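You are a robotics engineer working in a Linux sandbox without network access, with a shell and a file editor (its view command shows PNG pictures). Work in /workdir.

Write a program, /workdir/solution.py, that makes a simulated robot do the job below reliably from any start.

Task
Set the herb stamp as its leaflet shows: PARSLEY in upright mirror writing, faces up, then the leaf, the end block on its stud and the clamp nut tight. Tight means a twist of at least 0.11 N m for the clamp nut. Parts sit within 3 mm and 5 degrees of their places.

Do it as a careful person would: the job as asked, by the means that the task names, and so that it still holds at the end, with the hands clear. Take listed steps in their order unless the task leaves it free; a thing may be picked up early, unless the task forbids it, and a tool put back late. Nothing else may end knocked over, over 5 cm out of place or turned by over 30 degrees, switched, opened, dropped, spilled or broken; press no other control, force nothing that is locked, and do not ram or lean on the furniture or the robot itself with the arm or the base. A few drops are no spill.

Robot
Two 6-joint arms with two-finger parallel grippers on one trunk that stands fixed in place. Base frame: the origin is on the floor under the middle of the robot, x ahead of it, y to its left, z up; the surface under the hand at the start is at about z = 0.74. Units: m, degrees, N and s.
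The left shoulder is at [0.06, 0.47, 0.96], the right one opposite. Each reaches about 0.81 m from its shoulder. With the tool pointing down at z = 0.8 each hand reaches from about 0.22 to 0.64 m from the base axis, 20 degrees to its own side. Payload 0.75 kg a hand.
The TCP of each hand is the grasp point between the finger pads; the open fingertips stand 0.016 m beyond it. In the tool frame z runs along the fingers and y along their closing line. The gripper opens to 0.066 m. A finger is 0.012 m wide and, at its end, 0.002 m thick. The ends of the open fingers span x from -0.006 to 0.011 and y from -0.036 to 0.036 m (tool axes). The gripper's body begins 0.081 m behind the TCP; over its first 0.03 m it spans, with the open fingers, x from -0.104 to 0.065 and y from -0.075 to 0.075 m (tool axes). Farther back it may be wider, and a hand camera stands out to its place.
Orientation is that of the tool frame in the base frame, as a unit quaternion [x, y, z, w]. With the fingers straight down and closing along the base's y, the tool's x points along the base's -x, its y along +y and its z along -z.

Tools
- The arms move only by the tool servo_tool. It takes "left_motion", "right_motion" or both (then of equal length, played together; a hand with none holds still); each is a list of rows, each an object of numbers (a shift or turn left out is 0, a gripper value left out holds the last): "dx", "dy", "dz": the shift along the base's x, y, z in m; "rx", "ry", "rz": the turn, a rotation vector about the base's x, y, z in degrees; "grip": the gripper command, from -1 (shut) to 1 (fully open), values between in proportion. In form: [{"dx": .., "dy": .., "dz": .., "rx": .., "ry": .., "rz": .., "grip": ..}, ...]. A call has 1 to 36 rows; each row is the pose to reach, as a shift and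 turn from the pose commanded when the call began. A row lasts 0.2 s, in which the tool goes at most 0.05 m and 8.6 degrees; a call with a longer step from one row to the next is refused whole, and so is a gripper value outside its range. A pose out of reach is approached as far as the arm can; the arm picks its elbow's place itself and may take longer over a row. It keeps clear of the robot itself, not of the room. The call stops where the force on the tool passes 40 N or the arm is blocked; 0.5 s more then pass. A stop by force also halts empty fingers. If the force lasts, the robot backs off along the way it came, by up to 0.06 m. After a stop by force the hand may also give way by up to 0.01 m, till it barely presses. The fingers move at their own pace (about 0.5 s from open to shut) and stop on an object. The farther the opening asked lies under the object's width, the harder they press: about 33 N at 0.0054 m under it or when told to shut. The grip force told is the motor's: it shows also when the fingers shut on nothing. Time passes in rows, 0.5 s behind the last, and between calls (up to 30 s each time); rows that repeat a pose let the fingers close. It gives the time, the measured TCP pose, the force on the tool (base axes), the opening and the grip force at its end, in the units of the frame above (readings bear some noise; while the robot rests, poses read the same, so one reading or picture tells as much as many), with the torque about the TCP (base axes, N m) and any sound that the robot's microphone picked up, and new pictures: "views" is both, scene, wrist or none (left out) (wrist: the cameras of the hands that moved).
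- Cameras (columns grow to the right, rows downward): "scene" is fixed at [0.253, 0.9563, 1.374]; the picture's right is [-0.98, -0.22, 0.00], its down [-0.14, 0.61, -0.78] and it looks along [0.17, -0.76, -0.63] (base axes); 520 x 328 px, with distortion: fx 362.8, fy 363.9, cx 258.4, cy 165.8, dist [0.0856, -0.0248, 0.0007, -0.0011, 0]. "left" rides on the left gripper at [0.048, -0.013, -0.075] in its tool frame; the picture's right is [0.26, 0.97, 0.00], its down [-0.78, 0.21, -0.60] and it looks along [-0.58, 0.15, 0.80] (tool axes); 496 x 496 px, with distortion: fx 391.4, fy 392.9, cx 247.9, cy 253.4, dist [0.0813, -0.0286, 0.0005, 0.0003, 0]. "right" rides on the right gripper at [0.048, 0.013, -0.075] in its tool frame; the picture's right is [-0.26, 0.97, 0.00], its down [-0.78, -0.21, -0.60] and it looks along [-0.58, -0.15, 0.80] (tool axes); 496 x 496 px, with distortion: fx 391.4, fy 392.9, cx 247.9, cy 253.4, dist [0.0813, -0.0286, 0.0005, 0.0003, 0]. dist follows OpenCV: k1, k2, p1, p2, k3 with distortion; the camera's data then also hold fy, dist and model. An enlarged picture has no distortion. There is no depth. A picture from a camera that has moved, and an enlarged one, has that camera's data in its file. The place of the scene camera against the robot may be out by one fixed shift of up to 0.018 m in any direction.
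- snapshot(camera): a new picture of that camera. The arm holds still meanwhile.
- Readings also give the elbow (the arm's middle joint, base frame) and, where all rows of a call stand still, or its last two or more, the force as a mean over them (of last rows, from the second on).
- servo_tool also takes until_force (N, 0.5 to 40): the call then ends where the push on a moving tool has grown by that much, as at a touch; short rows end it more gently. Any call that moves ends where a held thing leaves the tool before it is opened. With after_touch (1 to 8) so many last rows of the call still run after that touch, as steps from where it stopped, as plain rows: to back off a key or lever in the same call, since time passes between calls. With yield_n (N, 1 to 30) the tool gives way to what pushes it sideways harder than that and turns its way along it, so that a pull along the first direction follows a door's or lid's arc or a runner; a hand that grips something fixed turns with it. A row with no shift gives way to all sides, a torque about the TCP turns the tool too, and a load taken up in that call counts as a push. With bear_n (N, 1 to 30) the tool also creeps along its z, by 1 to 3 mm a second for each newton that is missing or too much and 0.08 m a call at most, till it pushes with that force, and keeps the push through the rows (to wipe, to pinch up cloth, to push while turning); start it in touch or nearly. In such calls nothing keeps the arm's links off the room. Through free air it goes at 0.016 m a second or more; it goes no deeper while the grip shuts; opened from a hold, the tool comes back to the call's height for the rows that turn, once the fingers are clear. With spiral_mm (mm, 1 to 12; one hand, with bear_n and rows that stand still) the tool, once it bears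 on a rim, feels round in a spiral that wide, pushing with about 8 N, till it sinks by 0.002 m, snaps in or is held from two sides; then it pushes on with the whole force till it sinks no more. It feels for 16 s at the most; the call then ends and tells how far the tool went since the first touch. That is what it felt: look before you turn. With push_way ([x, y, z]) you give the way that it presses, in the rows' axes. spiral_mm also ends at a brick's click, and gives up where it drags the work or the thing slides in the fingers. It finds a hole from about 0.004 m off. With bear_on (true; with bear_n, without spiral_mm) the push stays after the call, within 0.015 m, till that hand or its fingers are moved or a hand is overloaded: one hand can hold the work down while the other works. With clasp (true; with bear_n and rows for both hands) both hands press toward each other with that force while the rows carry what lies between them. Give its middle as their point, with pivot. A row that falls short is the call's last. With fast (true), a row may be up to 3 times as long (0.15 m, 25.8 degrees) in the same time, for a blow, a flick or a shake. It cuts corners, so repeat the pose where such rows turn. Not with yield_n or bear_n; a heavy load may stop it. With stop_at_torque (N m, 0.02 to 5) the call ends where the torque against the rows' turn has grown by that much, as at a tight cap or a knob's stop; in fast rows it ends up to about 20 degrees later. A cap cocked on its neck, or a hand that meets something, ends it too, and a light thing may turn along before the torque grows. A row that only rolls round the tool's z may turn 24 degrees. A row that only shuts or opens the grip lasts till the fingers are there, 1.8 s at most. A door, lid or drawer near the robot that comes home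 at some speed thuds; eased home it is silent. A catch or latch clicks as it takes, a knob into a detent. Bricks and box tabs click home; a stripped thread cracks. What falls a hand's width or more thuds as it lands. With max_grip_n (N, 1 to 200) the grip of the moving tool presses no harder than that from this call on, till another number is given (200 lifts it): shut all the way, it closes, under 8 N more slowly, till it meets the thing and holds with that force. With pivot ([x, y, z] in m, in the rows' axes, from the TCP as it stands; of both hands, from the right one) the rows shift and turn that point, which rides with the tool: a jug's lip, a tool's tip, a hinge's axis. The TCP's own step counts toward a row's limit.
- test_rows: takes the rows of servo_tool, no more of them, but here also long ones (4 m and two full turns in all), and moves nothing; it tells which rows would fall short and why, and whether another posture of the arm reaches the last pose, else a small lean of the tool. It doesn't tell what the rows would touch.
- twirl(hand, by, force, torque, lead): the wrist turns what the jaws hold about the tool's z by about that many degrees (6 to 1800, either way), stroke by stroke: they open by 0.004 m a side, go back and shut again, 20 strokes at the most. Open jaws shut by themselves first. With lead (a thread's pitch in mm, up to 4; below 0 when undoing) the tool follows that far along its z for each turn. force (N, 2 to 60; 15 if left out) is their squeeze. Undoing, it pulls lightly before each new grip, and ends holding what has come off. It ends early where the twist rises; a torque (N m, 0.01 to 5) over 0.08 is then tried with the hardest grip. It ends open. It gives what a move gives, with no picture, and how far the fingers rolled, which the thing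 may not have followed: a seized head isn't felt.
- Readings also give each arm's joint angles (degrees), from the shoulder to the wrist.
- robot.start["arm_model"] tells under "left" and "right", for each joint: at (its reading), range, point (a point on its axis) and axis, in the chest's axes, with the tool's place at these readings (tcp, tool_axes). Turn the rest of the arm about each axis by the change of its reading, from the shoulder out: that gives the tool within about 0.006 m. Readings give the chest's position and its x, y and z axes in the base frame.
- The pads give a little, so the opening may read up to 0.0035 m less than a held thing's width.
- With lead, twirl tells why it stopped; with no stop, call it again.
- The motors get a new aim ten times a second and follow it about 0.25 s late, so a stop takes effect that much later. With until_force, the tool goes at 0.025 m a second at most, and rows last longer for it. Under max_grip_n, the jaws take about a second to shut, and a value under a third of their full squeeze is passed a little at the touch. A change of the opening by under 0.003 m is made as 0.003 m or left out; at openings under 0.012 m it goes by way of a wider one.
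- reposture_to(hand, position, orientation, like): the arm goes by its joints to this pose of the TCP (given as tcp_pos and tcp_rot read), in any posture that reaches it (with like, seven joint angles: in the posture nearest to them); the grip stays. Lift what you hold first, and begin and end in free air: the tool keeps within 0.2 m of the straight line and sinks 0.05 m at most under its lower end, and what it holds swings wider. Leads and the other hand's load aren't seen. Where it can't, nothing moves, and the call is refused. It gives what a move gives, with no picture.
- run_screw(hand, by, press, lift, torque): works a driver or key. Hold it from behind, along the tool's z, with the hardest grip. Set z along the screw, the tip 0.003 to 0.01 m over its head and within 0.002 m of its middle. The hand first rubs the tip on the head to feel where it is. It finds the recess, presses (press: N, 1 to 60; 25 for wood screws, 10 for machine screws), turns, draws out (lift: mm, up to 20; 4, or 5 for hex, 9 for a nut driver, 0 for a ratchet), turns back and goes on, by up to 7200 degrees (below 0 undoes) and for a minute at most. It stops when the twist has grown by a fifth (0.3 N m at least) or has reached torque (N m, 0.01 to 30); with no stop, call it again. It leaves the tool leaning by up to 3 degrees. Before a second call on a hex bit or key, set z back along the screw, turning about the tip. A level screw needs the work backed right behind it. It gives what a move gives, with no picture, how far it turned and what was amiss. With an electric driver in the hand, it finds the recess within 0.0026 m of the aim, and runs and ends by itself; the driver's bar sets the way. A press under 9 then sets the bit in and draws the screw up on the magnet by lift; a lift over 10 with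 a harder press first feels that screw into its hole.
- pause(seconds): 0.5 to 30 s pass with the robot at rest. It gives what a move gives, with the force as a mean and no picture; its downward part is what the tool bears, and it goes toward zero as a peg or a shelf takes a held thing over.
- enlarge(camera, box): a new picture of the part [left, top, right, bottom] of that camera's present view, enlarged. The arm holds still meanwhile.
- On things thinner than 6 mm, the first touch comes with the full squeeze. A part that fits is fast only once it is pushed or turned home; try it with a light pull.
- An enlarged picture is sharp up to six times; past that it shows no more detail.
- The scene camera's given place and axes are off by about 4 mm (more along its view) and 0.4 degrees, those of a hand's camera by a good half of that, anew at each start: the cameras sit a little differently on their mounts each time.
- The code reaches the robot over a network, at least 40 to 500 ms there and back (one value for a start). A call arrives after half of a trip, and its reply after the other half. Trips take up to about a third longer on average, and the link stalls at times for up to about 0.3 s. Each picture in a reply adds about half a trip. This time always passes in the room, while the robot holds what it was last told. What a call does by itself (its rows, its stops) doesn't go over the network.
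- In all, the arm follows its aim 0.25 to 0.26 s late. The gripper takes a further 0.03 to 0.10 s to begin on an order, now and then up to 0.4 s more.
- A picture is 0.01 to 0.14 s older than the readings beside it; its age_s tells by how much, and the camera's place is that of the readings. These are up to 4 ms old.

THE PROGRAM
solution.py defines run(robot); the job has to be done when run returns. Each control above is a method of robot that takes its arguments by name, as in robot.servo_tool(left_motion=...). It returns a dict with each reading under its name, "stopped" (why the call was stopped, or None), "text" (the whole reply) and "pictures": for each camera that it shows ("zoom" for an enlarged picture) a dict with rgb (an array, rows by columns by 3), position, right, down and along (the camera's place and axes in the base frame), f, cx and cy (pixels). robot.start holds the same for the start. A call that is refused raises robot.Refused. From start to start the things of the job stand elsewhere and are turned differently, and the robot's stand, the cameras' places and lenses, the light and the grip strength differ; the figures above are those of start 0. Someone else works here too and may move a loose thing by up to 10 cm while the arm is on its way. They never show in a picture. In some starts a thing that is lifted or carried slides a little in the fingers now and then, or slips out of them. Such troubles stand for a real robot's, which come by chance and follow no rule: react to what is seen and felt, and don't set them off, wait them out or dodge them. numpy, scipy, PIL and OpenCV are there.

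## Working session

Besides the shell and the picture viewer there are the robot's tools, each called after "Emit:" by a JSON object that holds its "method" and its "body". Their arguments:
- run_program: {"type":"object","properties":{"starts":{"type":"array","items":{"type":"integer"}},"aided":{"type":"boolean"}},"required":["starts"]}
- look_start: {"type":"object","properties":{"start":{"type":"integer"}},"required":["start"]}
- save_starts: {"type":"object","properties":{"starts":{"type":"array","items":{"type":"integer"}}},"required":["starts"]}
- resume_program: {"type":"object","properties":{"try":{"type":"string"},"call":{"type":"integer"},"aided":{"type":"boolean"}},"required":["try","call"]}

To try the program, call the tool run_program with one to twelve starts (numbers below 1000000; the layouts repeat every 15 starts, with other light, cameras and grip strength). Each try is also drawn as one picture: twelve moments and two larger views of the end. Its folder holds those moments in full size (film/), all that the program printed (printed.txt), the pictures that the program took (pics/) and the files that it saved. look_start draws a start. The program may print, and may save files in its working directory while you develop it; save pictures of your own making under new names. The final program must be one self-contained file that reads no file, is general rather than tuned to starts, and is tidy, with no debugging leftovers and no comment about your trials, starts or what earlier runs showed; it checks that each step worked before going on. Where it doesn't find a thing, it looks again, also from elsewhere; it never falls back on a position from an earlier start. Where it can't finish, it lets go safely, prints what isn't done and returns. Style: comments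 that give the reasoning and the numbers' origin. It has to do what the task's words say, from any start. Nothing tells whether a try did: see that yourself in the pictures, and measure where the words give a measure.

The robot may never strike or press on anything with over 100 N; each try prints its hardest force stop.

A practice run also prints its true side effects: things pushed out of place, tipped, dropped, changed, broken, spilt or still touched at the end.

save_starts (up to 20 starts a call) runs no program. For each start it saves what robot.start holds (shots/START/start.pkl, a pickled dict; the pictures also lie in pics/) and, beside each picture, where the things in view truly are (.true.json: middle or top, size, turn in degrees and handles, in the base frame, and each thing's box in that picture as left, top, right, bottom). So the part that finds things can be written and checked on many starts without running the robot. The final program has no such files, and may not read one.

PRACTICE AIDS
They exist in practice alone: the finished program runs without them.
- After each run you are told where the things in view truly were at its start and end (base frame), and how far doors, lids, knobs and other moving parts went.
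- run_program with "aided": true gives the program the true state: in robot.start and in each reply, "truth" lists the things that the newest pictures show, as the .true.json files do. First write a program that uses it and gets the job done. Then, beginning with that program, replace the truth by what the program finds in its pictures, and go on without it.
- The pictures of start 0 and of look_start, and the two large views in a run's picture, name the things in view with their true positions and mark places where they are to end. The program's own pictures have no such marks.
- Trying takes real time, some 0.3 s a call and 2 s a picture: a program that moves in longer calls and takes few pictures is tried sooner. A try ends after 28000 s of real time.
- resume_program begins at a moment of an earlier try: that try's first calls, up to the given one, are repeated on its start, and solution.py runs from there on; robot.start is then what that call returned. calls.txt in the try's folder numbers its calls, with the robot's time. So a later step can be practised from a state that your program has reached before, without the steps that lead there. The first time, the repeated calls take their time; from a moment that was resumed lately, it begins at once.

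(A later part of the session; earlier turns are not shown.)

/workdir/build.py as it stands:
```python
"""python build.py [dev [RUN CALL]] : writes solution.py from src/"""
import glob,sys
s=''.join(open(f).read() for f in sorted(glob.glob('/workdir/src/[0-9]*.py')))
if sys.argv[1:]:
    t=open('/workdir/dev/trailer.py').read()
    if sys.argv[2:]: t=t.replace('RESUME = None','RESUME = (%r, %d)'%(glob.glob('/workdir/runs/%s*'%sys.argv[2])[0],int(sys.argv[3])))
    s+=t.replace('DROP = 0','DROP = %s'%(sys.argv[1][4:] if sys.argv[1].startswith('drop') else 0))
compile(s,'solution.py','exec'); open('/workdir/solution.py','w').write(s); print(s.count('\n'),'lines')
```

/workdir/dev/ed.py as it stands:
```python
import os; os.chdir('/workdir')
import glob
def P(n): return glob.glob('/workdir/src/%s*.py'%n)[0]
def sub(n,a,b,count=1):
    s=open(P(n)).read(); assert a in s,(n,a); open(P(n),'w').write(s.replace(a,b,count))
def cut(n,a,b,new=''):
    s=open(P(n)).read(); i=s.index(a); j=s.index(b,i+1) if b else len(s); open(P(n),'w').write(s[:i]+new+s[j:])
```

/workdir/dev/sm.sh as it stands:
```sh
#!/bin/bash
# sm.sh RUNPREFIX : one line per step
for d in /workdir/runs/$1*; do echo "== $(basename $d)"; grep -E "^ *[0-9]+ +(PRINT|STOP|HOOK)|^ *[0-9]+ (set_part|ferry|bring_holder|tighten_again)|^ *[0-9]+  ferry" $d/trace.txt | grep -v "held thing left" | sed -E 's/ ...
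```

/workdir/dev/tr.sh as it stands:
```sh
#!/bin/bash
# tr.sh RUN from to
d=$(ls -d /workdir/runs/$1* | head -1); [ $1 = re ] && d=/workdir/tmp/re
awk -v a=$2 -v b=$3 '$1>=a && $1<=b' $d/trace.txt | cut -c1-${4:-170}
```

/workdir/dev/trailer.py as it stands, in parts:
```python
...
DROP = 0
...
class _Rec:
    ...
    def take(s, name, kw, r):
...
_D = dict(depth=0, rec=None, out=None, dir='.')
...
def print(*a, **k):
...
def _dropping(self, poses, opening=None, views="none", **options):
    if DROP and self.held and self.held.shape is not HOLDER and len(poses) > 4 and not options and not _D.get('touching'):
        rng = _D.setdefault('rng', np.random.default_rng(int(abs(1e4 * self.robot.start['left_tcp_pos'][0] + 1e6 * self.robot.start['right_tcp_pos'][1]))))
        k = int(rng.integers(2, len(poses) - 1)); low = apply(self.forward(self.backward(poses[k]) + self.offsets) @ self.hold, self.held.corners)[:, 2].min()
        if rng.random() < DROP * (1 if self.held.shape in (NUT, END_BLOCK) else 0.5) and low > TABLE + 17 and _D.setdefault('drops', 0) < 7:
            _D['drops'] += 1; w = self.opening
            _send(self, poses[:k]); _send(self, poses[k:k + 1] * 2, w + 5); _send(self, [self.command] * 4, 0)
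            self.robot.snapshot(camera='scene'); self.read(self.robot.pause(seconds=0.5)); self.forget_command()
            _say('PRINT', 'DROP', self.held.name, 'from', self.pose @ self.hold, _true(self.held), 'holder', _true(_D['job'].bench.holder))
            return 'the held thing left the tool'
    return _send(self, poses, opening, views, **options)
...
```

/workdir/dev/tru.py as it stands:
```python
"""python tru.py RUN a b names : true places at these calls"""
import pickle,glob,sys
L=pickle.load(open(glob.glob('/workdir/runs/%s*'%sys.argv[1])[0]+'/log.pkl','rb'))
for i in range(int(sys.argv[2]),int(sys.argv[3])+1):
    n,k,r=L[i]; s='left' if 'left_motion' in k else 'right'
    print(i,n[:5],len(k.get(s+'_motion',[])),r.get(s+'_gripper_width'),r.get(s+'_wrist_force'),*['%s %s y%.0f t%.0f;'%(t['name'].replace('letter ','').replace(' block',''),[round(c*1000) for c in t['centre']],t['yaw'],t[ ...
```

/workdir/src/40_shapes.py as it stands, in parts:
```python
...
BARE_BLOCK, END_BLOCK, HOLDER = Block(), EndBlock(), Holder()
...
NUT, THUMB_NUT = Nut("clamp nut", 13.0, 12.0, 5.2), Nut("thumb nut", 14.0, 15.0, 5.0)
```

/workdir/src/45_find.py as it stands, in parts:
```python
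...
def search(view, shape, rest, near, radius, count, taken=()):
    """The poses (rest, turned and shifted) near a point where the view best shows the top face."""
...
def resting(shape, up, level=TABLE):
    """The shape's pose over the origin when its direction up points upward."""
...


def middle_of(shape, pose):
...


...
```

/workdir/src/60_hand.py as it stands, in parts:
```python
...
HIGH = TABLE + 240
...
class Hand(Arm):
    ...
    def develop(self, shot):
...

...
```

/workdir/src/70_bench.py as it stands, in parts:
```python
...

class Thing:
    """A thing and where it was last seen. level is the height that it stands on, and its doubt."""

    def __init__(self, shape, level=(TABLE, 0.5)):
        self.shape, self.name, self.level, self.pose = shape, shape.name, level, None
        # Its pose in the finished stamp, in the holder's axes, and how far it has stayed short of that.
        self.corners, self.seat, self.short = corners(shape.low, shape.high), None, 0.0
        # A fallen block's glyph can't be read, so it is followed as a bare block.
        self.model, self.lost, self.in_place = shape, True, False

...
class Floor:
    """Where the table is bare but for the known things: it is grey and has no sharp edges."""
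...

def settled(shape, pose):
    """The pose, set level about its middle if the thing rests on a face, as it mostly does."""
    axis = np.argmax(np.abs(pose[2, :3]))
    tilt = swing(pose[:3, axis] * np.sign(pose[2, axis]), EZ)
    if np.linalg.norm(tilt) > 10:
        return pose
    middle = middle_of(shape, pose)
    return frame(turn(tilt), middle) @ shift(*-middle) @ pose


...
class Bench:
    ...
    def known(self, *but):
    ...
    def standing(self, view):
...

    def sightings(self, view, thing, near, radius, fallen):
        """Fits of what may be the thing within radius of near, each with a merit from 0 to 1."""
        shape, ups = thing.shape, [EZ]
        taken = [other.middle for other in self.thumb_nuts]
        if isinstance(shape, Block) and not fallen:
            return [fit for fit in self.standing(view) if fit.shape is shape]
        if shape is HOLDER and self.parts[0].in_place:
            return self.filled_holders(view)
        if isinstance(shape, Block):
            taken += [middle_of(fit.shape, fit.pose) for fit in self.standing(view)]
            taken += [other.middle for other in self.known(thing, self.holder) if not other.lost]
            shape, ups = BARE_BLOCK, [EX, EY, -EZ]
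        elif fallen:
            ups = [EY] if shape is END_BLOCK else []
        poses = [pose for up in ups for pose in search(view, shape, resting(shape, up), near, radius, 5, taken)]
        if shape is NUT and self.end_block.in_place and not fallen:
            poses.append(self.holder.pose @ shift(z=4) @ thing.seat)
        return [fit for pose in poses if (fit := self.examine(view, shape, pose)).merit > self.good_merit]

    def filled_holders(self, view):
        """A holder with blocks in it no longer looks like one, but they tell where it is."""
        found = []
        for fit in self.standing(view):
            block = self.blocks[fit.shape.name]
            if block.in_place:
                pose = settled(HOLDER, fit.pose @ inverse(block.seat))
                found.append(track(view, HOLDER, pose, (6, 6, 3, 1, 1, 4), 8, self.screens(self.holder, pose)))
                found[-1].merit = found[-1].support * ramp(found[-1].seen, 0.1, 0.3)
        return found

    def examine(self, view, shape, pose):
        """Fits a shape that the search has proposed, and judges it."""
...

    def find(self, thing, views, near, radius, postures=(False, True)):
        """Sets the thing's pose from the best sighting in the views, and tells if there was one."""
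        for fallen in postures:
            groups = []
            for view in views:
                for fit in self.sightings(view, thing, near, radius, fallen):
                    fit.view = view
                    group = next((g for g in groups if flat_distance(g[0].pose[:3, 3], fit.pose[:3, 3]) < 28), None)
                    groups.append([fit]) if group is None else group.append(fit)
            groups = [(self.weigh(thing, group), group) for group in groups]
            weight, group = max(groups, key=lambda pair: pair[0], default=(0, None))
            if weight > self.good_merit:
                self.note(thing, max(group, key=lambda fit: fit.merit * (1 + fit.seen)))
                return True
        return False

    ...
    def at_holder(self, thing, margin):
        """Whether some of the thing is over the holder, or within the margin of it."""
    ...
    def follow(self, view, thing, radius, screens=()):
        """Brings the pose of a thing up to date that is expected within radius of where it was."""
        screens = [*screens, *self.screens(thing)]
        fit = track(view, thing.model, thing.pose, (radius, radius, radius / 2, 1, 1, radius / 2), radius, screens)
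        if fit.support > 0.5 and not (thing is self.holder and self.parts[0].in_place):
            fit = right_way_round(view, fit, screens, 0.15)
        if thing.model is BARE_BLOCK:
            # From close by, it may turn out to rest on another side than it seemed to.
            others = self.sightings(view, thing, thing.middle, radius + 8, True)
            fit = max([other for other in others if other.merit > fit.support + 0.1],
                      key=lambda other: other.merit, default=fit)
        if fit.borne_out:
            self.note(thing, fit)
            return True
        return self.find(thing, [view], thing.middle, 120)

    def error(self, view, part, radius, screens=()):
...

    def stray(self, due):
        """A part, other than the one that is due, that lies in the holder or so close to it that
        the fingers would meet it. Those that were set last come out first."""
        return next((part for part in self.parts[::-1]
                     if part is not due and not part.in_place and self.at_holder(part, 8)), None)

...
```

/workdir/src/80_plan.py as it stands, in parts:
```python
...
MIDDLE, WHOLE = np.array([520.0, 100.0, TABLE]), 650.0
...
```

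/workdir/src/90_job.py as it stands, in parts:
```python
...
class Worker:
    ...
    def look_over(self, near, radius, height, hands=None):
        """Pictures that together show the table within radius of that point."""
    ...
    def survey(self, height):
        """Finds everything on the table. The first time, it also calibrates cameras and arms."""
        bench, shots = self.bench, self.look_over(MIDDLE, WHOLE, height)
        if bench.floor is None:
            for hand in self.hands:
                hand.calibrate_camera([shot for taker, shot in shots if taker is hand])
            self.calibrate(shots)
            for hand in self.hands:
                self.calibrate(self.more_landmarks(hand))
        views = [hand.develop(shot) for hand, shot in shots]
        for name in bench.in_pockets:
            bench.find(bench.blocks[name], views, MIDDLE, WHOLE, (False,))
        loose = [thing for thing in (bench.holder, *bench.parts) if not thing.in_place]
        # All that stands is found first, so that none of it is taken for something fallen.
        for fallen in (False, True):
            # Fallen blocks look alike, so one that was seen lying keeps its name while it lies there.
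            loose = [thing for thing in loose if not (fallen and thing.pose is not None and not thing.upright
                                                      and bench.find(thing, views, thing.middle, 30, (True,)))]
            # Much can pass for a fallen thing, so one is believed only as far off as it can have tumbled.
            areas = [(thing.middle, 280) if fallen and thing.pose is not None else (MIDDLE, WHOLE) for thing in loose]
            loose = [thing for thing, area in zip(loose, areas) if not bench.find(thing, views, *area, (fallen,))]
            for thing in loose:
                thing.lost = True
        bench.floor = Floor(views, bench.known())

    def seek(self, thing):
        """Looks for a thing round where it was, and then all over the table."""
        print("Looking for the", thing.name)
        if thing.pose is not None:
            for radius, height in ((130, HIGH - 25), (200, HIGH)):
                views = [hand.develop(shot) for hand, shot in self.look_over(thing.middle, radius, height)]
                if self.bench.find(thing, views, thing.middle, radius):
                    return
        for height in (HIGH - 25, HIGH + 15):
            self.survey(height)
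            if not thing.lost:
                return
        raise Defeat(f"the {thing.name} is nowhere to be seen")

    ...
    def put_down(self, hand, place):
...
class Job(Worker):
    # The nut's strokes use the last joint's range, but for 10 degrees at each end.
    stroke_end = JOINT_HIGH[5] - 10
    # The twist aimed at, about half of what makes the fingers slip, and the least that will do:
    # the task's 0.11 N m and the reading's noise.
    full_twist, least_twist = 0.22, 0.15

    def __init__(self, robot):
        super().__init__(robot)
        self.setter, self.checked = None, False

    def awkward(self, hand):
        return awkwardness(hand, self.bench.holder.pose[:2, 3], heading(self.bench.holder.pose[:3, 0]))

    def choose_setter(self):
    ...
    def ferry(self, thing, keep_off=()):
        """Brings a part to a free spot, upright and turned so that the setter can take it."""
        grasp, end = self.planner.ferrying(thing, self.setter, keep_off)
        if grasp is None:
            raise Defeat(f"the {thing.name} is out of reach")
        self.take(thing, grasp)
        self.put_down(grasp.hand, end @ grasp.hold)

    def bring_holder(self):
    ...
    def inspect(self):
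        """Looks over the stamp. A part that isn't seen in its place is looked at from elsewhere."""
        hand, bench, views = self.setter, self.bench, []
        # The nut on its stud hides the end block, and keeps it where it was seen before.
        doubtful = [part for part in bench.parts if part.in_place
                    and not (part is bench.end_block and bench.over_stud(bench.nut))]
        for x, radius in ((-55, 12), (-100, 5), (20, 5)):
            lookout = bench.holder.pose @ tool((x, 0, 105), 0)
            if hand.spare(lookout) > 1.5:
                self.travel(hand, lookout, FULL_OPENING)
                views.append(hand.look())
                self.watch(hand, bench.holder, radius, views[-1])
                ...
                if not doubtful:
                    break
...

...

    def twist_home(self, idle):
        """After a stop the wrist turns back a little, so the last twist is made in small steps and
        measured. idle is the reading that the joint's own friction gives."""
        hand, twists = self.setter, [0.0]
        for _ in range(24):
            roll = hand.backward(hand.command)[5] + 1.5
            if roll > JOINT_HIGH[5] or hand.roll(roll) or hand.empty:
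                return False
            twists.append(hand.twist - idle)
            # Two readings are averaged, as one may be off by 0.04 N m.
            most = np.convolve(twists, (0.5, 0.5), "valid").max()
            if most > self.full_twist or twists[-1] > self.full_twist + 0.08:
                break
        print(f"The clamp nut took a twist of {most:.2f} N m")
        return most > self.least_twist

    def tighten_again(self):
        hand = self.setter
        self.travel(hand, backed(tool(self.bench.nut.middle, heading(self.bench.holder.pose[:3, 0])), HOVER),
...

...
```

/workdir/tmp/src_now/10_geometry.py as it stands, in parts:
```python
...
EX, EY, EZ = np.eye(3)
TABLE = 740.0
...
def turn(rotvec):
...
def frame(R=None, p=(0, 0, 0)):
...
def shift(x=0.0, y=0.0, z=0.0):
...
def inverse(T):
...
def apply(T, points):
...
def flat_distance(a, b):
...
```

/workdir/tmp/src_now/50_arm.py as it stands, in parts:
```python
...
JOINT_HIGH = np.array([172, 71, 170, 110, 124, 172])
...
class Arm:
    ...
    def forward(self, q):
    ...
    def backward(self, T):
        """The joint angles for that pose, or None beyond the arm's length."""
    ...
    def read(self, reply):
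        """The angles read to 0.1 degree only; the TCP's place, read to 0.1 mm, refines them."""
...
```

View /workdir/tmp/m.png

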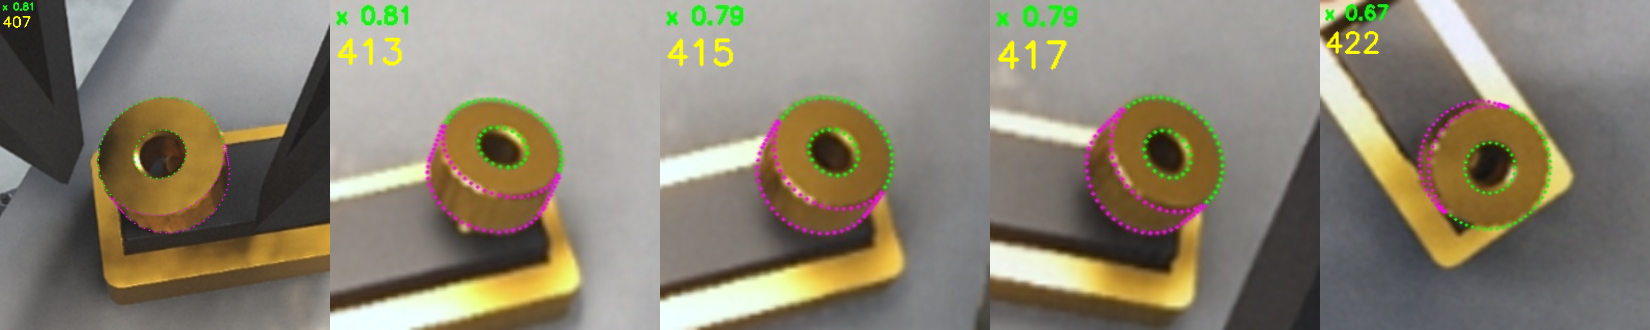

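```bash
cd /workdir/dev; cat > _e.py <<'EOF'
from ed import *
sub('70','''class Thing:
''','''# A thing is looked for face up, on another of its sides, or propped against something.
STANDING, FALLEN, LEANING = range(3)


class Thing:
''')
sub('70','''    if np.linalg.norm(tilt) > 10:
        return pose
    middle = middle_of(shape, pose)
    return frame(turn(tilt), middle) @ shift(*-middle) @ pose
''','''    return pose if np.linalg.norm(tilt) > 10 and shape is not HOLDER else tilted(shape, pose, tilt)
''')
sub('70','''def settled(shape, pose):''','''def tilted(shape, pose, tilt):
    middle = middle_of(shape, pose)
    return frame(turn(tilt), middle) @ shift(*-middle) @ pose


def settled(shape, pose):''')
cut('70','    def sightings(','    def filled_holders','''    def sightings(self, view, thing, near, radius, posture):
        """Fits of what may be the thing within radius of near, each with a merit from 0 to 1."""
        shape, taken = thing.shape, [other.middle for other in self.thumb_nuts]
        if shape is HOLDER and posture != STANDING:
            return []
        if shape is HOLDER and self.parts[0].in_place:
            return self.filled_holders(view)
        if isinstance(shape, Block) and posture == STANDING:
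            return [fit for fit in self.standing(view) if fit.shape is shape]
        if isinstance(shape, Block):
            taken += [middle_of(fit.shape, fit.pose) for fit in self.standing(view)]
            taken += [other.middle for other in self.known(thing, self.holder) if not other.lost]
            shape, ups = BARE_BLOCK, [EX, EY, -EZ]
        else:
            ups = [EZ] * (posture != FALLEN) + [EY] * (posture != STANDING and shape is END_BLOCK)
        poses = [pose for up in ups
                 for pose in search(view, shape, resting(shape, up), near, radius, 2 if posture == LEANING else 5, taken)]
        if shape is NUT and self.end_block.in_place and posture != FALLEN:
            poses += [self.holder.pose @ shift(z=z) @ thing.seat for z in (3, 10)]
        if posture == LEANING:
            tilts = [turn(EZ * yaw) @ (angle, 0, 0) for angle in (13, 27) for yaw in range(0, 360, 60)]
            poses = [tilted(shape, pose, tilt) for pose in poses for tilt in tilts]
        return [fit for pose in poses if (fit := self.examine(view, shape, pose)).merit > self.good_merit]

''')
sub('70','postures=(False, True)):','postures=(STANDING, FALLEN)):')
sub('70','''        for fallen in postures:
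            groups = []
            for view in views:
                for fit in self.sightings(view, thing, near, radius, fallen):''','''        for posture in postures:
            groups = []
            for view in views:
                for fit in self.sightings(view, thing, near, radius, posture):''')
sub('70','radius + 8, True)','radius + 8, FALLEN)')
sub('70','''        return self.find(thing, [view], thing.middle, 120)
''','''        return self.find(thing, [view], thing.middle, 120) or self.find(thing, [view], thing.middle, 20, (LEANING,))
''')
sub('70','''    def stray(self, due):''','''    def covered(self, part):
        """Whether another part lies on it."""
        return any(flat_distance(other.middle, part.middle) < 25 and other.middle[2] > part.middle[2] + 10
                   for other in self.parts if not other.lost)

    def stray(self, due):''')
cut('90','        # The nut on its stud hides','        for x, radius in','''        # A covered part can't be seen, and is kept where it was seen before.
        doubtful = [part for part in bench.parts if part.in_place and not bench.covered(part)]
''')
sub('90','''        self.take(thing, grasp)
        self.put_down(grasp.hand, end @ grasp.hold)
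''','''        self.checked &= not self.bench.at_holder(thing, 8)
        self.take(thing, grasp)
        self.put_down(grasp.hand, end @ grasp.hold)
''')
sub('90','MIDDLE, WHOLE, (False,))','MIDDLE, WHOLE, (STANDING,))')
cut('90','        # All that stands is found first','        bench.floor = Floor(','''        # All that stands is found first, so that none of it is taken for something fallen.
        loose = [thing for thing in loose if not bench.find(thing, views, MIDDLE, WHOLE, (STANDING,))]
        for thing in loose:
            thing.lost = True
        # Fallen blocks look alike, so one that was seen lying keeps its name while it lies there.
        for thing in loose:
            if thing.pose is not None and not thing.upright:
                bench.find(thing, views, thing.middle, 30, (FALLEN,))
        for thing in loose:
            # Much can pass for a fallen thing, so one is believed only as far off as it can have tumbled.
            if thing.lost:
                bench.find(thing, views, *((MIDDLE, WHOLE) if thing.pose is None else (thing.middle, 280)), (FALLEN,))
''')
cut('90','        if thing.pose is not None:\n            for radius, height','        for height in (HIGH - 25','''        views, postures = [], (STANDING, FALLEN)
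        for radius, height in ((130, HIGH - 25), (200, HIGH)) * (thing.pose is not None):
            views += [hand.develop(shot) for hand, shot in self.look_over(thing.middle, radius, height)]
            if self.bench.find(thing, views, thing.middle, radius, postures):
                return
            postures = (STANDING, FALLEN, LEANING)
''')
sub('90','''    # The twist aimed at, about half of what makes the fingers slip, and the least that will do:
    # the task's 0.11 N m and the reading's noise.
    full_twist, least_twist = 0.22, 0.15
''','''    # The twist aimed at, and the least that will do: the task's 0.11 N m and the reading's noise.
    full_twist, least_twist = 0.22, 0.13
''')
cut('90','    def twist_home(','    def tighten_again','''    def twist_home(self, idle):
        """After a stop the wrist turns back a little, so the last twist is made in small steps and
        measured. idle is the reading that the joint's own friction gives."""
        hand, twists = self.setter, [0.0, 0.0]
        for step in range(24):
            roll = hand.backward(hand.command)[5] + 1.5
            if roll > JOINT_HIGH[5] or hand.roll(roll) or hand.empty:
                break
            twists.append(hand.twist - idle)
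            # One reading may be off by 0.04 N m, so three are averaged. The aim comes down step by
            # step, as a weak grip gets no further: it slips over a flute, which jerks the nut back.
            twist = np.mean(twists[-3:])
            if twist > max(self.full_twist - 0.015 * step, self.least_twist) and twists[-1] > self.least_twist:
                print(f"The clamp nut took a twist of {twist:.2f} N m")
                return True
        return False

''')
t=open('dev/trailer.py').read()
t=t.replace("if rng.random() < DROP * (1 if self.held.shape in (NUT, END_BLOCK) else 0.5) and low > TABLE + 17 and _D.setdefault('drops', 0) < 7:",
"""b = _D['job'].bench; at = apply(inverse(b.holder.pose), (self.forward(self.backward(poses[k]) + self.offsets) @ self.hold)[:3, 3]); over = abs(at[0]) < 110 and abs(at[1]) < 30
        if rng.random() < DROP * (1 if over else 0.15) * (1.5 if self.held.shape in (NUT, END_BLOCK) else 1) and low > TABLE + (28 if over else 17) and _D.setdefault('drops', 0) < 2 + sum(p.in_place for p in b.parts):""")
open('dev/trailer.py','w').write(t)
EOF
python _e.py; cd ..; grep -n "fallen" src/*| cut -c1-140;  python build.py drop0.3; rm -rf snap/src_040; cp -r src snap/src_040
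```

```text
src/70_bench.py:18:        # A fallen block's glyph can't be read, so it is followed as a bare block.
src/70_bench.py:96:    """Whether the shape covers the right stuff. A fallen block must also have no glyph on top,
src/90_job.py:61:        # All that stands is found first, so that none of it is taken for something fallen.
src/90_job.py:70:            # Much can pass for a fallen thing, so one is believed only as far off as it can have tumbled.
2371 lines
```

Emit:
{"method": "run_program", "body": {"starts": [195,188,172,179], "aided": true}}

```text
start 195: the program ran to its end; ended at 2008 s after 745 calls; force stops 0; side effects: xt nut1 was pushed out of place; picture: runs/040_start195/film.png
truly, at the start (base frame, m): stamp holder middle [0.312, 0.168, 0.758], turned -68.0 degrees; letter e block middle [0.596, 0.322, 0.755], turned 114.0 degrees; letter s block middle [0.563, 0.14, 0.755], turned 133.0 degrees; letter a block middle [0.551, 0.321, 0.755], turned -51.0 degrees; letter p block middle [0.635, 0.215, 0.762], turned -150.0 degrees; leaf block middle [0.503, 0.616, 0.755], turned -22.0 degrees; letter y block middle [0.432, 0.089, 0.755], turned 146.0 degrees; letter r block middle [0.49, 0.275, 0.755], turned 113.0 degrees; letter l block middle [0.538, 0.21, 0.755], turned -138.0 degrees; end block middle [0.482, 0.178, 0.748], turned 108.0 degrees; clamp nut middle [0.496, -0.024, 0.746], turned -22.0 degrees; thumb nut middle [0.444, -0.12, 0.747], turned -90.0 degrees; letter t block middle [0.539, 0.429, 0.763], turned -90.0 degrees; letter v block middle [0.591, 0.387, 0.763], turned -90.0 degrees; letter board middle [0.539, 0.45, 0.746], turned -90.0 degrees; letter f block middle [0.487, 0.513, 0.763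], turned -90.0 degrees
truly, at the end (base frame, m): stamp holder middle [0.314, 0.167, 0.758], turned -67.0 degrees; letter e block middle [0.314, 0.168, 0.763], turned -67.0 degrees; letter s block middle [0.327, 0.136, 0.763], turned -67.0 degrees; letter a block middle [0.34, 0.105, 0.763], turned -67.0 degrees; letter p block middle [0.347, 0.089, 0.763], turned -67.0 degrees; leaf block middle [0.301, 0.199, 0.763], turned -67.0 degrees; letter y block middle [0.307, 0.183, 0.763], turned -67.0 degrees; letter r block middle [0.334, 0.121, 0.763], turned -67.0 degrees; letter l block middle [0.32, 0.152, 0.763], turned -67.0 degrees; end block middle [0.286, 0.232, 0.756], turned -67.0 degrees; clamp nut middle [0.699, 0.237, 0.753], turned -4.0 degrees; letter f block middle [0.487, 0.513, 0.763], turned -90.0 degrees; square die middle [0.464, -0.57, 0.747], turned -90.0 degrees; clover die middle [0.459, -0.49, 0.747], turned -90.0 degrees; ribbon die middle [0.449, -0.41, 0.747], turned -90.0 degrees; letter t block middle [0.539, 0.429, 0.763], turned -90.0 degrees
Not done, as the clamp nut is nowhere to be seen. Still to be set: clamp nut
calls 746 sim 2008 real 841 cpu 195

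start 188: the program ran to its end; ended at 1830 s after 668 calls; force stops 0; side effects: st stop on the floor; picture: runs/040_start188/film.png
truly, at the start (base frame, m): stamp holder middle [0.327, -0.011, 0.758], turned 83.0 degrees; letter e block middle [0.471, 0.503, 0.755], turned 5.0 degrees; letter s block middle [0.47, 0.116, 0.755], turned -27.0 degrees; letter a block middle [0.532, 0.475, 0.755], turned -34.0 degrees; letter p block middle [0.56, 0.181, 0.755], turned -139.0 degrees; leaf block middle [0.712, 0.416, 0.755], turned 39.0 degrees; letter y block middle [0.506, 0.198, 0.755], turned 45.0 degrees; letter r block middle [0.309, 0.264, 0.755], turned -154.0 degrees; letter l block middle [0.38, 0.167, 0.755], turned 44.0 degrees; end block middle [0.495, -0.078, 0.748], turned -115.0 degrees; clamp nut middle [0.437, 0.023, 0.746], turned -15.0 degrees; letter t block middle [0.539, 0.329, 0.763], turned -90.0 degrees; letter f block middle [0.487, 0.413, 0.763], turned -90.0 degrees; letter board middle [0.539, 0.35, 0.746], turned -90.0 degrees; letter b block middle [0.591, 0.371, 0.763], turned -90.0 degrees; letter v block middle [0.591, 0.287, 0.763], turned -90.0 degrees
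truly, at the end (base frame, m): stamp holder middle [0.386, 0.073, 0.758], turned 59.0 degrees; letter e block middle [0.386, 0.072, 0.763], turned 60.0 degrees; letter s block middle [0.403, 0.102, 0.763], turned 60.0 degrees; letter a block middle [0.42, 0.131, 0.763], turned 60.0 degrees; letter p block middle [0.429, 0.146, 0.763], turned 59.0 degrees; leaf block middle [0.368, 0.043, 0.763], turned 60.0 degrees; letter y block middle [0.377, 0.058, 0.763], turned 60.0 degrees; letter r block middle [0.412, 0.116, 0.763], turned 60.0 degrees; letter l block middle [0.394, 0.087, 0.763], turned 60.0 degrees; clamp nut middle [0.437, 0.023, 0.746], turned -15.0 degrees; clover die middle [0.459, -0.59, 0.747], turned -90.0 degrees; ribbon die middle [0.449, -0.51, 0.747], turned -90.0 degrees; square die middle [0.464, -0.67, 0.747], turned -90.0 degrees; piston middle [0.541, -0.555, 0.753], turned -90.0 degrees; letter f block middle [0.487, 0.413, 0.763], turned -90.0 degrees; bridge bar middle [0.439, -0.355, 0.746], turned -87.0 degrees
Not done, as the end block is out of reach. Still to be set: end block, clamp nut
calls 669 sim 1830 real 880 cpu 285

start 172: the program ran to its end; ended at 1620 s after 653 calls; force stops 0; side effects: none; picture: runs/040_start172/film.png
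truly, at the start (base frame, m): stamp holder middle [0.564, -0.29, 0.758], turned 82.0 degrees; letter e block middle [0.331, -0.143, 0.755], turned 56.0 degrees; letter s block middle [0.471, 0.164, 0.751], turned 70.0 degrees; letter a block middle [0.523, -0.143, 0.755], turned -93.0 degrees; letter p block middle [0.579, -0.133, 0.755], turned 1.0 degrees; leaf block middle [0.651, 0.208, 0.755], turned 134.0 degrees; letter y block middle [0.38, -0.125, 0.755], turned -42.0 degrees; letter r block middle [0.473, -0.216, 0.755], turned -145.0 degrees; letter l block middle [0.449, -0.077, 0.755], turned -6.0 degrees; end block middle [0.43, -0.374, 0.748], turned 29.0 degrees; clamp nut middle [0.436, -0.308, 0.746], turned 119.0 degrees; letter f block middle [0.487, 0.113, 0.763], turned -90.0 degrees; letter t block middle [0.539, 0.029, 0.763], turned -90.0 degrees; thumb nut middle [0.444, -0.52, 0.747], turned -90.0 degrees; letter board middle [0.539, 0.05, 0.746], turned -90.0 degrees; herb marker middle [0.659, -0.215, 0.743], turned -86.0 degrees
truly, at the end (base frame, m): stamp holder middle [0.533, -0.294, 0.758], turned 86.0 degrees; letter e block middle [0.533, -0.295, 0.763], turned 86.0 degrees; letter s block middle [0.536, -0.261, 0.763], turned 86.0 degrees; letter a block middle [0.538, -0.227, 0.763], turned 86.0 degrees; letter p block middle [0.539, -0.21, 0.763], turned 86.0 degrees; leaf block middle [0.531, -0.329, 0.763], turned 86.0 degrees; letter y block middle [0.532, -0.312, 0.763], turned 86.0 degrees; letter r block middle [0.537, -0.244, 0.763], turned 86.0 degrees; letter l block middle [0.535, -0.278, 0.763], turned 86.0 degrees; end block middle [0.528, -0.365, 0.756], turned 85.0 degrees; clamp nut middle [0.527, -0.377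, 0.77], turned -118.0 degrees; bridge bar middle [0.439, -0.655, 0.746], turned -87.0 degrees; thumb nut middle [0.444, -0.52, 0.747], turned -90.0 degrees; thumb nut middle [0.514, -0.51, 0.747], turned -90.0 degrees; ribbon die middle [0.449, -0.81, 0.747], turned -90.0 degrees; press screw middle [0.619, -0.51, 0.776], turned -90.0 degrees
The stamp is set and the clamp nut is tight.
calls 654 sim 1619 real 719 cpu 137

start 179: the program ran to its end; ended at 1494 s after 624 calls; force stops 0; side effects: none; picture: runs/040_start179/film.png
truly, at the start (base frame, m): stamp holder middle [0.385, 0.156, 0.758], turned 12.0 degrees; letter e block middle [0.388, 0.281, 0.755], turned -21.0 degrees; letter s block middle [0.356, 0.364, 0.755], turned -32.0 degrees; letter a block middle [0.67, 0.465, 0.755], turned 136.0 degrees; letter p block middle [0.632, 0.219, 0.755], turned 3.0 degrees; leaf block middle [0.402, 0.0, 0.755], turned -46.0 degrees; letter y block middle [0.598, 0.116, 0.755], turned -146.0 degrees; letter r block middle [0.295, 0.294, 0.755], turned -87.0 degrees; letter l block middle [0.558, 0.041, 0.755], turned 83.0 degrees; end block middle [0.464, 0.036, 0.748], turned 72.0 degrees; clamp nut middle [0.437, -0.075, 0.746], turned 36.0 degrees; thumb nut middle [0.444, -0.22, 0.747], turned -90.0 degrees; letter t block middle [0.539, 0.329, 0.763], turned -90.0 degrees; letter f block middle [0.487, 0.413, 0.763], turned -90.0 degrees; letter board middle [0.539, 0.35, 0.746], turned -90.0 degrees; thumb nut middle [0.514, -0.21, 0.747], turned -90.0 degrees
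truly, at the end (base frame, m): stamp holder middle [0.385, 0.157, 0.758], turned 12.0 degrees; letter e block middle [0.385, 0.157, 0.763], turned 12.0 degrees; letter s block middle [0.418, 0.164, 0.763], turned 12.0 degrees; letter a block middle [0.452, 0.17, 0.763], turned 12.0 degrees; letter p block middle [0.468, 0.174, 0.763], turned 12.0 degrees; leaf block middle [0.351, 0.15, 0.763], turned 12.0 degrees; letter y block middle [0.368, 0.153, 0.763], turned 11.0 degrees; letter r block middle [0.435, 0.167, 0.763], turned 12.0 degrees; letter l block middle [0.402, 0.16, 0.763], turned 12.0 degrees; end block middle [0.316, 0.142, 0.756], turned 11.0 degrees; clamp nut middle [0.304, 0.14, 0.77], turned 49.0 degrees; clover die middle [0.459, -0.59, 0.747], turned -90.0 degrees; ribbon die middle [0.449, -0.51, 0.747], turned -90.0 degrees; square die middle [0.464, -0.67, 0.747], turned -90.0 degrees; letter f block middle [0.487, 0.413, 0.763], turned -90.0 degrees; piston middle [0.541, -0.555, 0.753], turned -90.0 degrees
The stamp is set and the clamp nut is tight.
calls 625 sim 1493 real 683 cpu 148
```

```bash
cd /workdir; sed -i 's/s\/ +\/ \/g; /s\/ +\/ \/g; s\/Looking for the\/?\/; /' dev/sm.sh; bash dev/sm.sh 040 60 3500
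```

```text
== 040_start172
 36 bring_holder;51 ferry P;54 !P is not where it was;54 ? P;62 ferry P;73 DROP P [ 458 -137 755] y1 t0;73 ? P;81 + P;102 + A;114 DROP A [ 500 -217 755] y158 t180;114 ? A;123 ferry A;137 ? A;142 ferry A;156 ? A;162 + A;182 ferry R;194 + R;219 ferry S;235 ? S;241 + S;270 + L;293 + E;315 + Y;338 ferry leaf;354 + leaf;378 + end block;390 DROP end block [ 551 -366 777] y92 t34;402 + end block;429 + clamp nut;441 DROP clamp nut [ 509 -463 746] y-127 t0;441 ? clamp nut;451 + clamp nut;465 DROP clamp nut [ 552 -380 778] y-95 t0;477 + clamp nut;492 DROP clamp nut [ 548 -380 778] y-98 t0;504 + clamp nut;516 DROP clamp nut [ 543 -380 778] y-99 t0;516 ? clamp nut;525 tighten_again;598 STOP stopped in row 3 (right hand): the torque grew by ;620 !clamp nut is not where it was;622 ? clamp nut;631 tighten_again;639 STOP stopped in row 3 (right hand): the torque grew by ;644 The clamp nut took a twist of 0.18 N m;650 The stamp is set and the clamp nut is tight.;653 calls 654 sim 1619 real 719 cpu 137;

== 040_start179
 49 ferry P;61 + P;82 ferry A;96 + A;118 + R;129 DROP R [322 271 755] y-68 t0;129 ? R;139 + R;161 + S;180 ferry L;192 + L;214 + E;224 DROP E [297 238 755] y69 t180;224 ? E;239 ferry E;252 ? E;255 ferry E;269 ? E;273 + E;298 ferry Y;312 + Y;324 DROP Y [379 244 751] y-100 t90;324 ? Y;333 ferry Y;345 ? Y;352 + Y;373 + leaf;396 + end block;408 DROP end block [316 141 756] y12 t0;408 ? end block;417 + end block;423 !fingers missed the end block;427 + end block;439 DROP end block [312 155 767] y7 t90;439 ? end block;448 ferry end block;461 !end block is not where it was;463 ? end block;472 + end block;489 ferry clamp nut;504 + clamp nut;519 DROP clamp nut [233 130 746] y45 t0;521 ? clamp nut;528 ferry clamp nut;540 + clamp nut;609 STOP stopped in row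 20 (left hand): the torque grew by ;615 The clamp nut took a twist of 0.17 N m;621 The stamp is set and the clamp nut is tight.;624 calls 625 sim 1493 real 683 cpu 148;

== 040_start188
 44 bring_holder;62 + P;88 + A;111 + R;126 DROP R [411 107 765] y59 t58;128 ? R;137 ferry R;143 !R is not where it was;145 ? R;160 ferry R;164 !R is not where it was;164 ? R;180 ferry R;186 !something is in the hand's way;192 ferry R;199 !something is in the hand's way;205 ferry R;212 !something is in the hand's way;218 ferry R;224 !something is in the hand's way;229 ferry R;229 !a pose is out of reach;231 ferry R;231 !a pose is out of reach;233 ferry R;238 !R lies otherwise than it seemed to;244 ferry R;248 !R lies otherwise than it seemed to;252 ferry R;255 !R is not where it was;255 ? R;270 ferry R;272 !R lies otherwise than it seemed to;274 ferry R;276 !R is not where it was;276 ? R;290 ferry R;292 !R lies otherwise than it seemed to;294 ferry R;311 DROP R [254 60 751] y-33 t90;311 ? R;320 ferry R;332 ? R;339 + R;355 DROP R [422 104 767] y43 t90;355 ? R;364 ferry R;377 ? R;386 ferry R;397 DROP R [312 59 748] y-21 t90;397 ? R;409 ferry R;422 ? R;429 + R;453 + S;475 + L;496 + E;520 + Y;532 DROP Y [372 55 770] y61 t9;547 + Y;570 ferry leaf;586 + leaf;611 ferry end block;626 + end block;643 DROP end block [350 14 774] y55 t31;643 ? end block;665 ferry end block;665 Not done, as the end block is out of reach. Still to be;668 calls 669 sim 1830 real 880 cpu 285;

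== 040_start195
 46 ferry P;59 + P;85 + A;105 + R;117 DROP R [420 224 748] y84 t90;117 ? R;125 ferry R;137 ? R;145 + R;169 ferry S;181 + S;206 + L;228 + E;249 + Y;260 DROP Y [460 107 751] y-57 t90;260 ? Y;268 ferry Y;281 ? Y;287 + Y;298 DROP Y [240 154 751] y-68 t90;298 ? Y;304 ferry Y;317 ? Y;323 + Y;344 + leaf;365 + end block;392 ferry clamp nut;404 + clamp nut;416 DROP clamp nut [284 240 778] y-89 t0;428 + clamp nut;442 DROP clamp nut [284 240 778] y-87 t0;454 + clamp nut;465 DROP clamp nut [699 237 753] y-4 t90;465 ? clamp nut;511 ferry clamp nut;520 !that was a thumb nut;522 ? clamp nut;541 ferry clamp nut;546 !clamp nut is not where it was;546 ? clamp nut;563 ferry clamp nut;579 + clamp nut;588 !that was a thumb nut;590 ? clamp nut;647 ferry clamp nut;656 !that was a thumb nut;658 ? clamp nut;743 Not done, as the clamp nut is nowhere to be seen. Still;745 calls 746 sim 2008 real 841 cpu 195;
```

```bash
cd /workdir; bash dev/tr.sh 040_start188 640 668 160 | grep -v "track [PARSLEYl]\|sits [PARSLEYleaf]* True\|track holder\| up1.0\|seen holder"; cd dev; python tru.py 040_start188 641 664 "end block" | cut -c1-140 | head -24
```

```text
 643      PRINT DROP end block from [358.6 12.8 783.5|-0.6 0.2 59.2] true [350  14 774] y55 t31 holder true [386  73 758] y59 t0
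 643      move l [353.5 12.1 801.1|y58.7 l0.6] off [4.6 0.6 2.9] F [1.7 0.2 3.1] w5.8
 643 PRINT Trouble: the held thing left the tool
 643 recover
 643  seek end block
 643   PRINT Looking for the end block
 643   look_over [358.5  12.8 791.5] 130 955.00
 644     renewed left [359.4 12.1 803.8|y58.8 l1.4] 1737.70
 646     move l [260.0 600.0 980.0|y-0.0 l0.0] off [ 2.5 -0.2  1. ] F [1.3 0.3 0.7] w5.4
 648     move r [280.0 -88.9 955.0|y35.0 l5.0] off [ 0.7 -0.5  1.4] F [-0.7 -2.6 -2.1] w65.9
 651     move r [260.0 -600.0 980.0|y-0.0 l0.0] off [-0.8  0.1 -0.6] F [-0.2  0.  -0.6] w65.9
 653     move l [255.0 132.3 955.0|y-60.0 l20.0] off [0.2 1.2 1. ] F [-0.7  1.  -0.7] w65.9
 654   look_over [358.5  12.8 791.5] 200 980.00
 655     move l [280.0 88.9 980.0|y-10.0 l20.0] off [-1.6  0.7  0.1] F [-1.8  0.7 -0.3] w65.9
 658     move l [375.0 94.6 980.0|y-100.0 l20.0] off [-0.3  0.9 -1.1] F [-2.7  2.  -2.2] w65.9
 660     move l [255.0 132.3 980.0|y-110.0 l20.0] off [ 0.3 -0.8  1. ] F [ 0.9 -2.7  1.1] w65.9
 661  found end block [170.5 90.8 797.2|103.1 11.9 92.9] true [226 602   8] y91 t0
 661 inspect
 664   move l [362.0 26.0 847.6|y59.1 l0.0] off [-1.9  0.5 -1.9] F [-2.1  1.1 -0.7] w65.9
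 665 ferry end block
 665 PRINT Not done, as the end block is out of reach. Still to be set: end block, clamp nut
 665 withdraw
 665  recover
 667   move l [260.0 600.0 980.0|y-0.0 l0.0] off [ 0.  -1.1  1.6] F [1.1 0.8 0.2] w65.9
 668 PRINT calls 669 sim 1830 real 880 cpu 285
641 servo 4 0.0058 [1.5, 0.0, 2.6] end [350, 14, 774] y55 t31;
642 snaps 0 None None end [350, 14, 774] y55 t31;
643 pause 0 0.04 [0.5, 0.3, -0.7] end [350, 14, 774] y55 t31;
644 repos 0 0.04 [-0.4, 0.9, 0.3] end [350, 14, 774] y57 t28;
645 servo 20 0.0054 [1.8, -2.0, -0.5] end [332, 311, 955] y41 t27;
646 servo 19 0.0054 [1.3, 0.3, 0.7] end [260, 606, 954] y0 t26;
647 servo 20 0.0659 [-1.5, -1.4, -1.2] end [260, 606, 954] y0 t26;
648 servo 10 0.0659 [-0.7, -2.6, -2.1] end [259, 606, 954] y0 t26;
649 servo 1 0.0659 [-2.1, -2.1, -0.2] end [259, 606, 954] y0 t26;
650 servo 20 0.0659 [1.2, 0.4, 0.3] end [259, 606, 953] y0 t26;
651 servo 10 0.0659 [-0.2, 0.0, -0.6] end [259, 606, 953] y0 t26;
652 servo 20 0.0659 [-1.8, 2.4, -1.4] end [226, 602, 8] y91 t0;
653 servo 7 0.0659 [-0.7, 1.0, -0.7] end [226, 602, 8] y91 t0;
654 servo 1 0.0659 [-0.3, 0.1, 0.4] end [226, 602, 8] y91 t0;
655 servo 15 0.0659 [-1.8, 0.7, -0.3] end [226, 602, 8] y91 t0;
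656 servo 1 0.0659 [-0.4, 0.8, 0.1] end [226, 602, 8] y91 t0;
657 servo 20 0.0659 [-2.0, 2.2, 0.5] end [226, 602, 8] y91 t0;
658 servo 3 0.0659 [-2.7, 2.0, -2.2] end [226, 602, 8] y91 t0;
659 servo 1 0.0659 [-1.8, 2.5, -1.9] end [226, 602, 8] y91 t0;
660 servo 10 0.0659 [0.9, -2.7, 1.1] end [226, 602, 8] y91 t0;
661 servo 1 0.0659 [1.3, -0.8, -0.2] end [226, 602, 8] y91 t0;
662 servo 20 0.0659 [1.9, -2.5, 0.3] end [226, 602, 8] y91 t0;
663 servo 20 0.0659 [-2.6, 3.8, 0.8] end [226, 602, 8] y91 t0;
664 servo 3 0.0659 [-2.1, 1.1, -0.7] end [226, 602, 8] y91 t0;
```

```bash
cd /workdir; awk '$1>=500' runs/040_start195/trace.txt | grep "grip 0\|take \|found\|PRINT\|seen clamp" | cut -c1-130; echo; grep -h -A8 "take clamp nut" runs/03[0-9]*/trace.txt runs/040_start17*/trace.txt | grep "grip 0" | awk '{print $4"/"$5}' | sort | uniq -c | awk '{printf "%s x%s  ", $2,$1}'; echo;  grep -h -A8 "take [PARSLEY] grasp(.* w22" runs/03[0-9]*/trace.txt | grep "grip 0" | awk '{print $4"/"$5}' | sort | uniq -c | awk '$1>3{printf "%s x%s  ", $2,$1}'
```

```text
 508  found clamp nut [440.6 -101.7 758.5|0.0 0.0 -0.0] true [699 237 753] y-4 t90
 511  take clamp nut grasp(right w26 lean0 skew0 along0 cost0)
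 516    seen clamp nut [ 434.9 -107.8  756. ] y0.0 true [699 237 753] y-4 t90
 518    seen clamp nut [ 435.1 -111.   752. ] y0.0 true [699 237 753] y-4 t90
 520    grip 0 w25.8 f33 [435.8 -109.1 765.3|y0.1 l0.1]
 520 PRINT Trouble: that was a thumb nut
 522   PRINT Looking for the clamp nut
 536  found clamp nut [502.6 -114.6 757.6|-0.0 0.0 0.0] true [699 237 753] y-4 t90
 541  take clamp nut grasp(right w26 lean0 skew0 along0 cost0)
 546 PRINT Trouble: the clamp nut is not where it was
 546   PRINT Looking for the clamp nut
 558  found clamp nut [509.4 -102.8 757.9|0.0 0.0 0.0] true [699 237 753] y-4 t90
 563  take clamp nut grasp(right w26 lean5 skew0 along0 cost8)
 568    seen clamp nut [ 507.1 -103.2  757. ] y0.0 true [699 237 753] y-4 t90
 570    seen clamp nut [ 506.9 -104.8  752.4] y0.0 true [699 237 753] y-4 t90
 572    grip 0 w25.5 f33 [508.2 -104.8 765.5|y60.0 l5.2]
 579    seen clamp nut [360.9  24.6 756.4] y-0.0 true [699 237 753] y-4 t90
 579  take clamp nut grasp(left w26 lean0 skew0 along0 cost0)
 584    seen clamp nut [368.   25.2 759.5] y0.0 true [699 237 753] y-4 t90
 586    seen clamp nut [367.8  25.5 756.7] y-0.0 true [699 237 753] y-4 t90
 588    grip 0 w26.7 f33 [370.0 25.2 769.5|y-0.1 l0.2]
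 588 PRINT Trouble: that was a thumb nut
 590   PRINT Looking for the clamp nut
 644  found clamp nut [440.2 -98.0 759.8|0.0 0.0 -0.0] true [699 237 753] y-4 t90
 647  take clamp nut grasp(right w26 lean0 skew0 along0 cost0)
 652    seen clamp nut [ 436.8 -108.3  756. ] y0.0 true [699 237 753] y-4 t90
 654    seen clamp nut [ 437.1 -111.9  752.1] y-0.0 true [699 237 753] y-4 t90
 656    grip 0 w26.7 f33 [436.7 -110.7 764.2|y59.9 l0.3]
 656 PRINT Trouble: that was a thumb nut
 658   PRINT Looking for the clamp nut
 743 PRINT Not done, as the clamp nut is nowhere to be seen. Still to be set: clamp nut
 745 PRINT calls 746 sim 2008 real 841 cpu 195

w24.0/f33 x1  w24.1/f33 x2  w24.2/f33 x3  w24.3/f32 x1  w24.3/f33 x1  w24.4/f24 x5  w24.4/f32 x1  w24.4/f33 x1  w24.5/f23 x2  w24.5/f33 x4  w24.5/f34 x1  w24.6/f24 x1  w24.6/f32 x1  w24.7/f33 x2  w24.8/f23 x1  w24.8/f24 x2  w24.8/f33 x2  w24.9/f33 x3  w25.0/f24 x3  w25.0/f29 x1  w25.0/f30 x1  w25.1/f20 x2  w25.1/f21 x1  w25.2/f20 x1  
w20.6/f33 x8  w20.7/f33 x25  w20.7/f34 x4  w20.8/f24 x10  w20.8/f32 x15  w20.8/f33 x47  w20.9/f20 x6  w20.9/f28 x5  w20.9/f30 x8  w20.9/f32 x8  w20.9/f33 x39  w20.9/f34 x4  w21.0/f20 x9  w21.0/f23 x10  w21.0/f24 x8  w21.0/f29 x7  w21.1/f21 x6  w21.1/f23 x14  
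```

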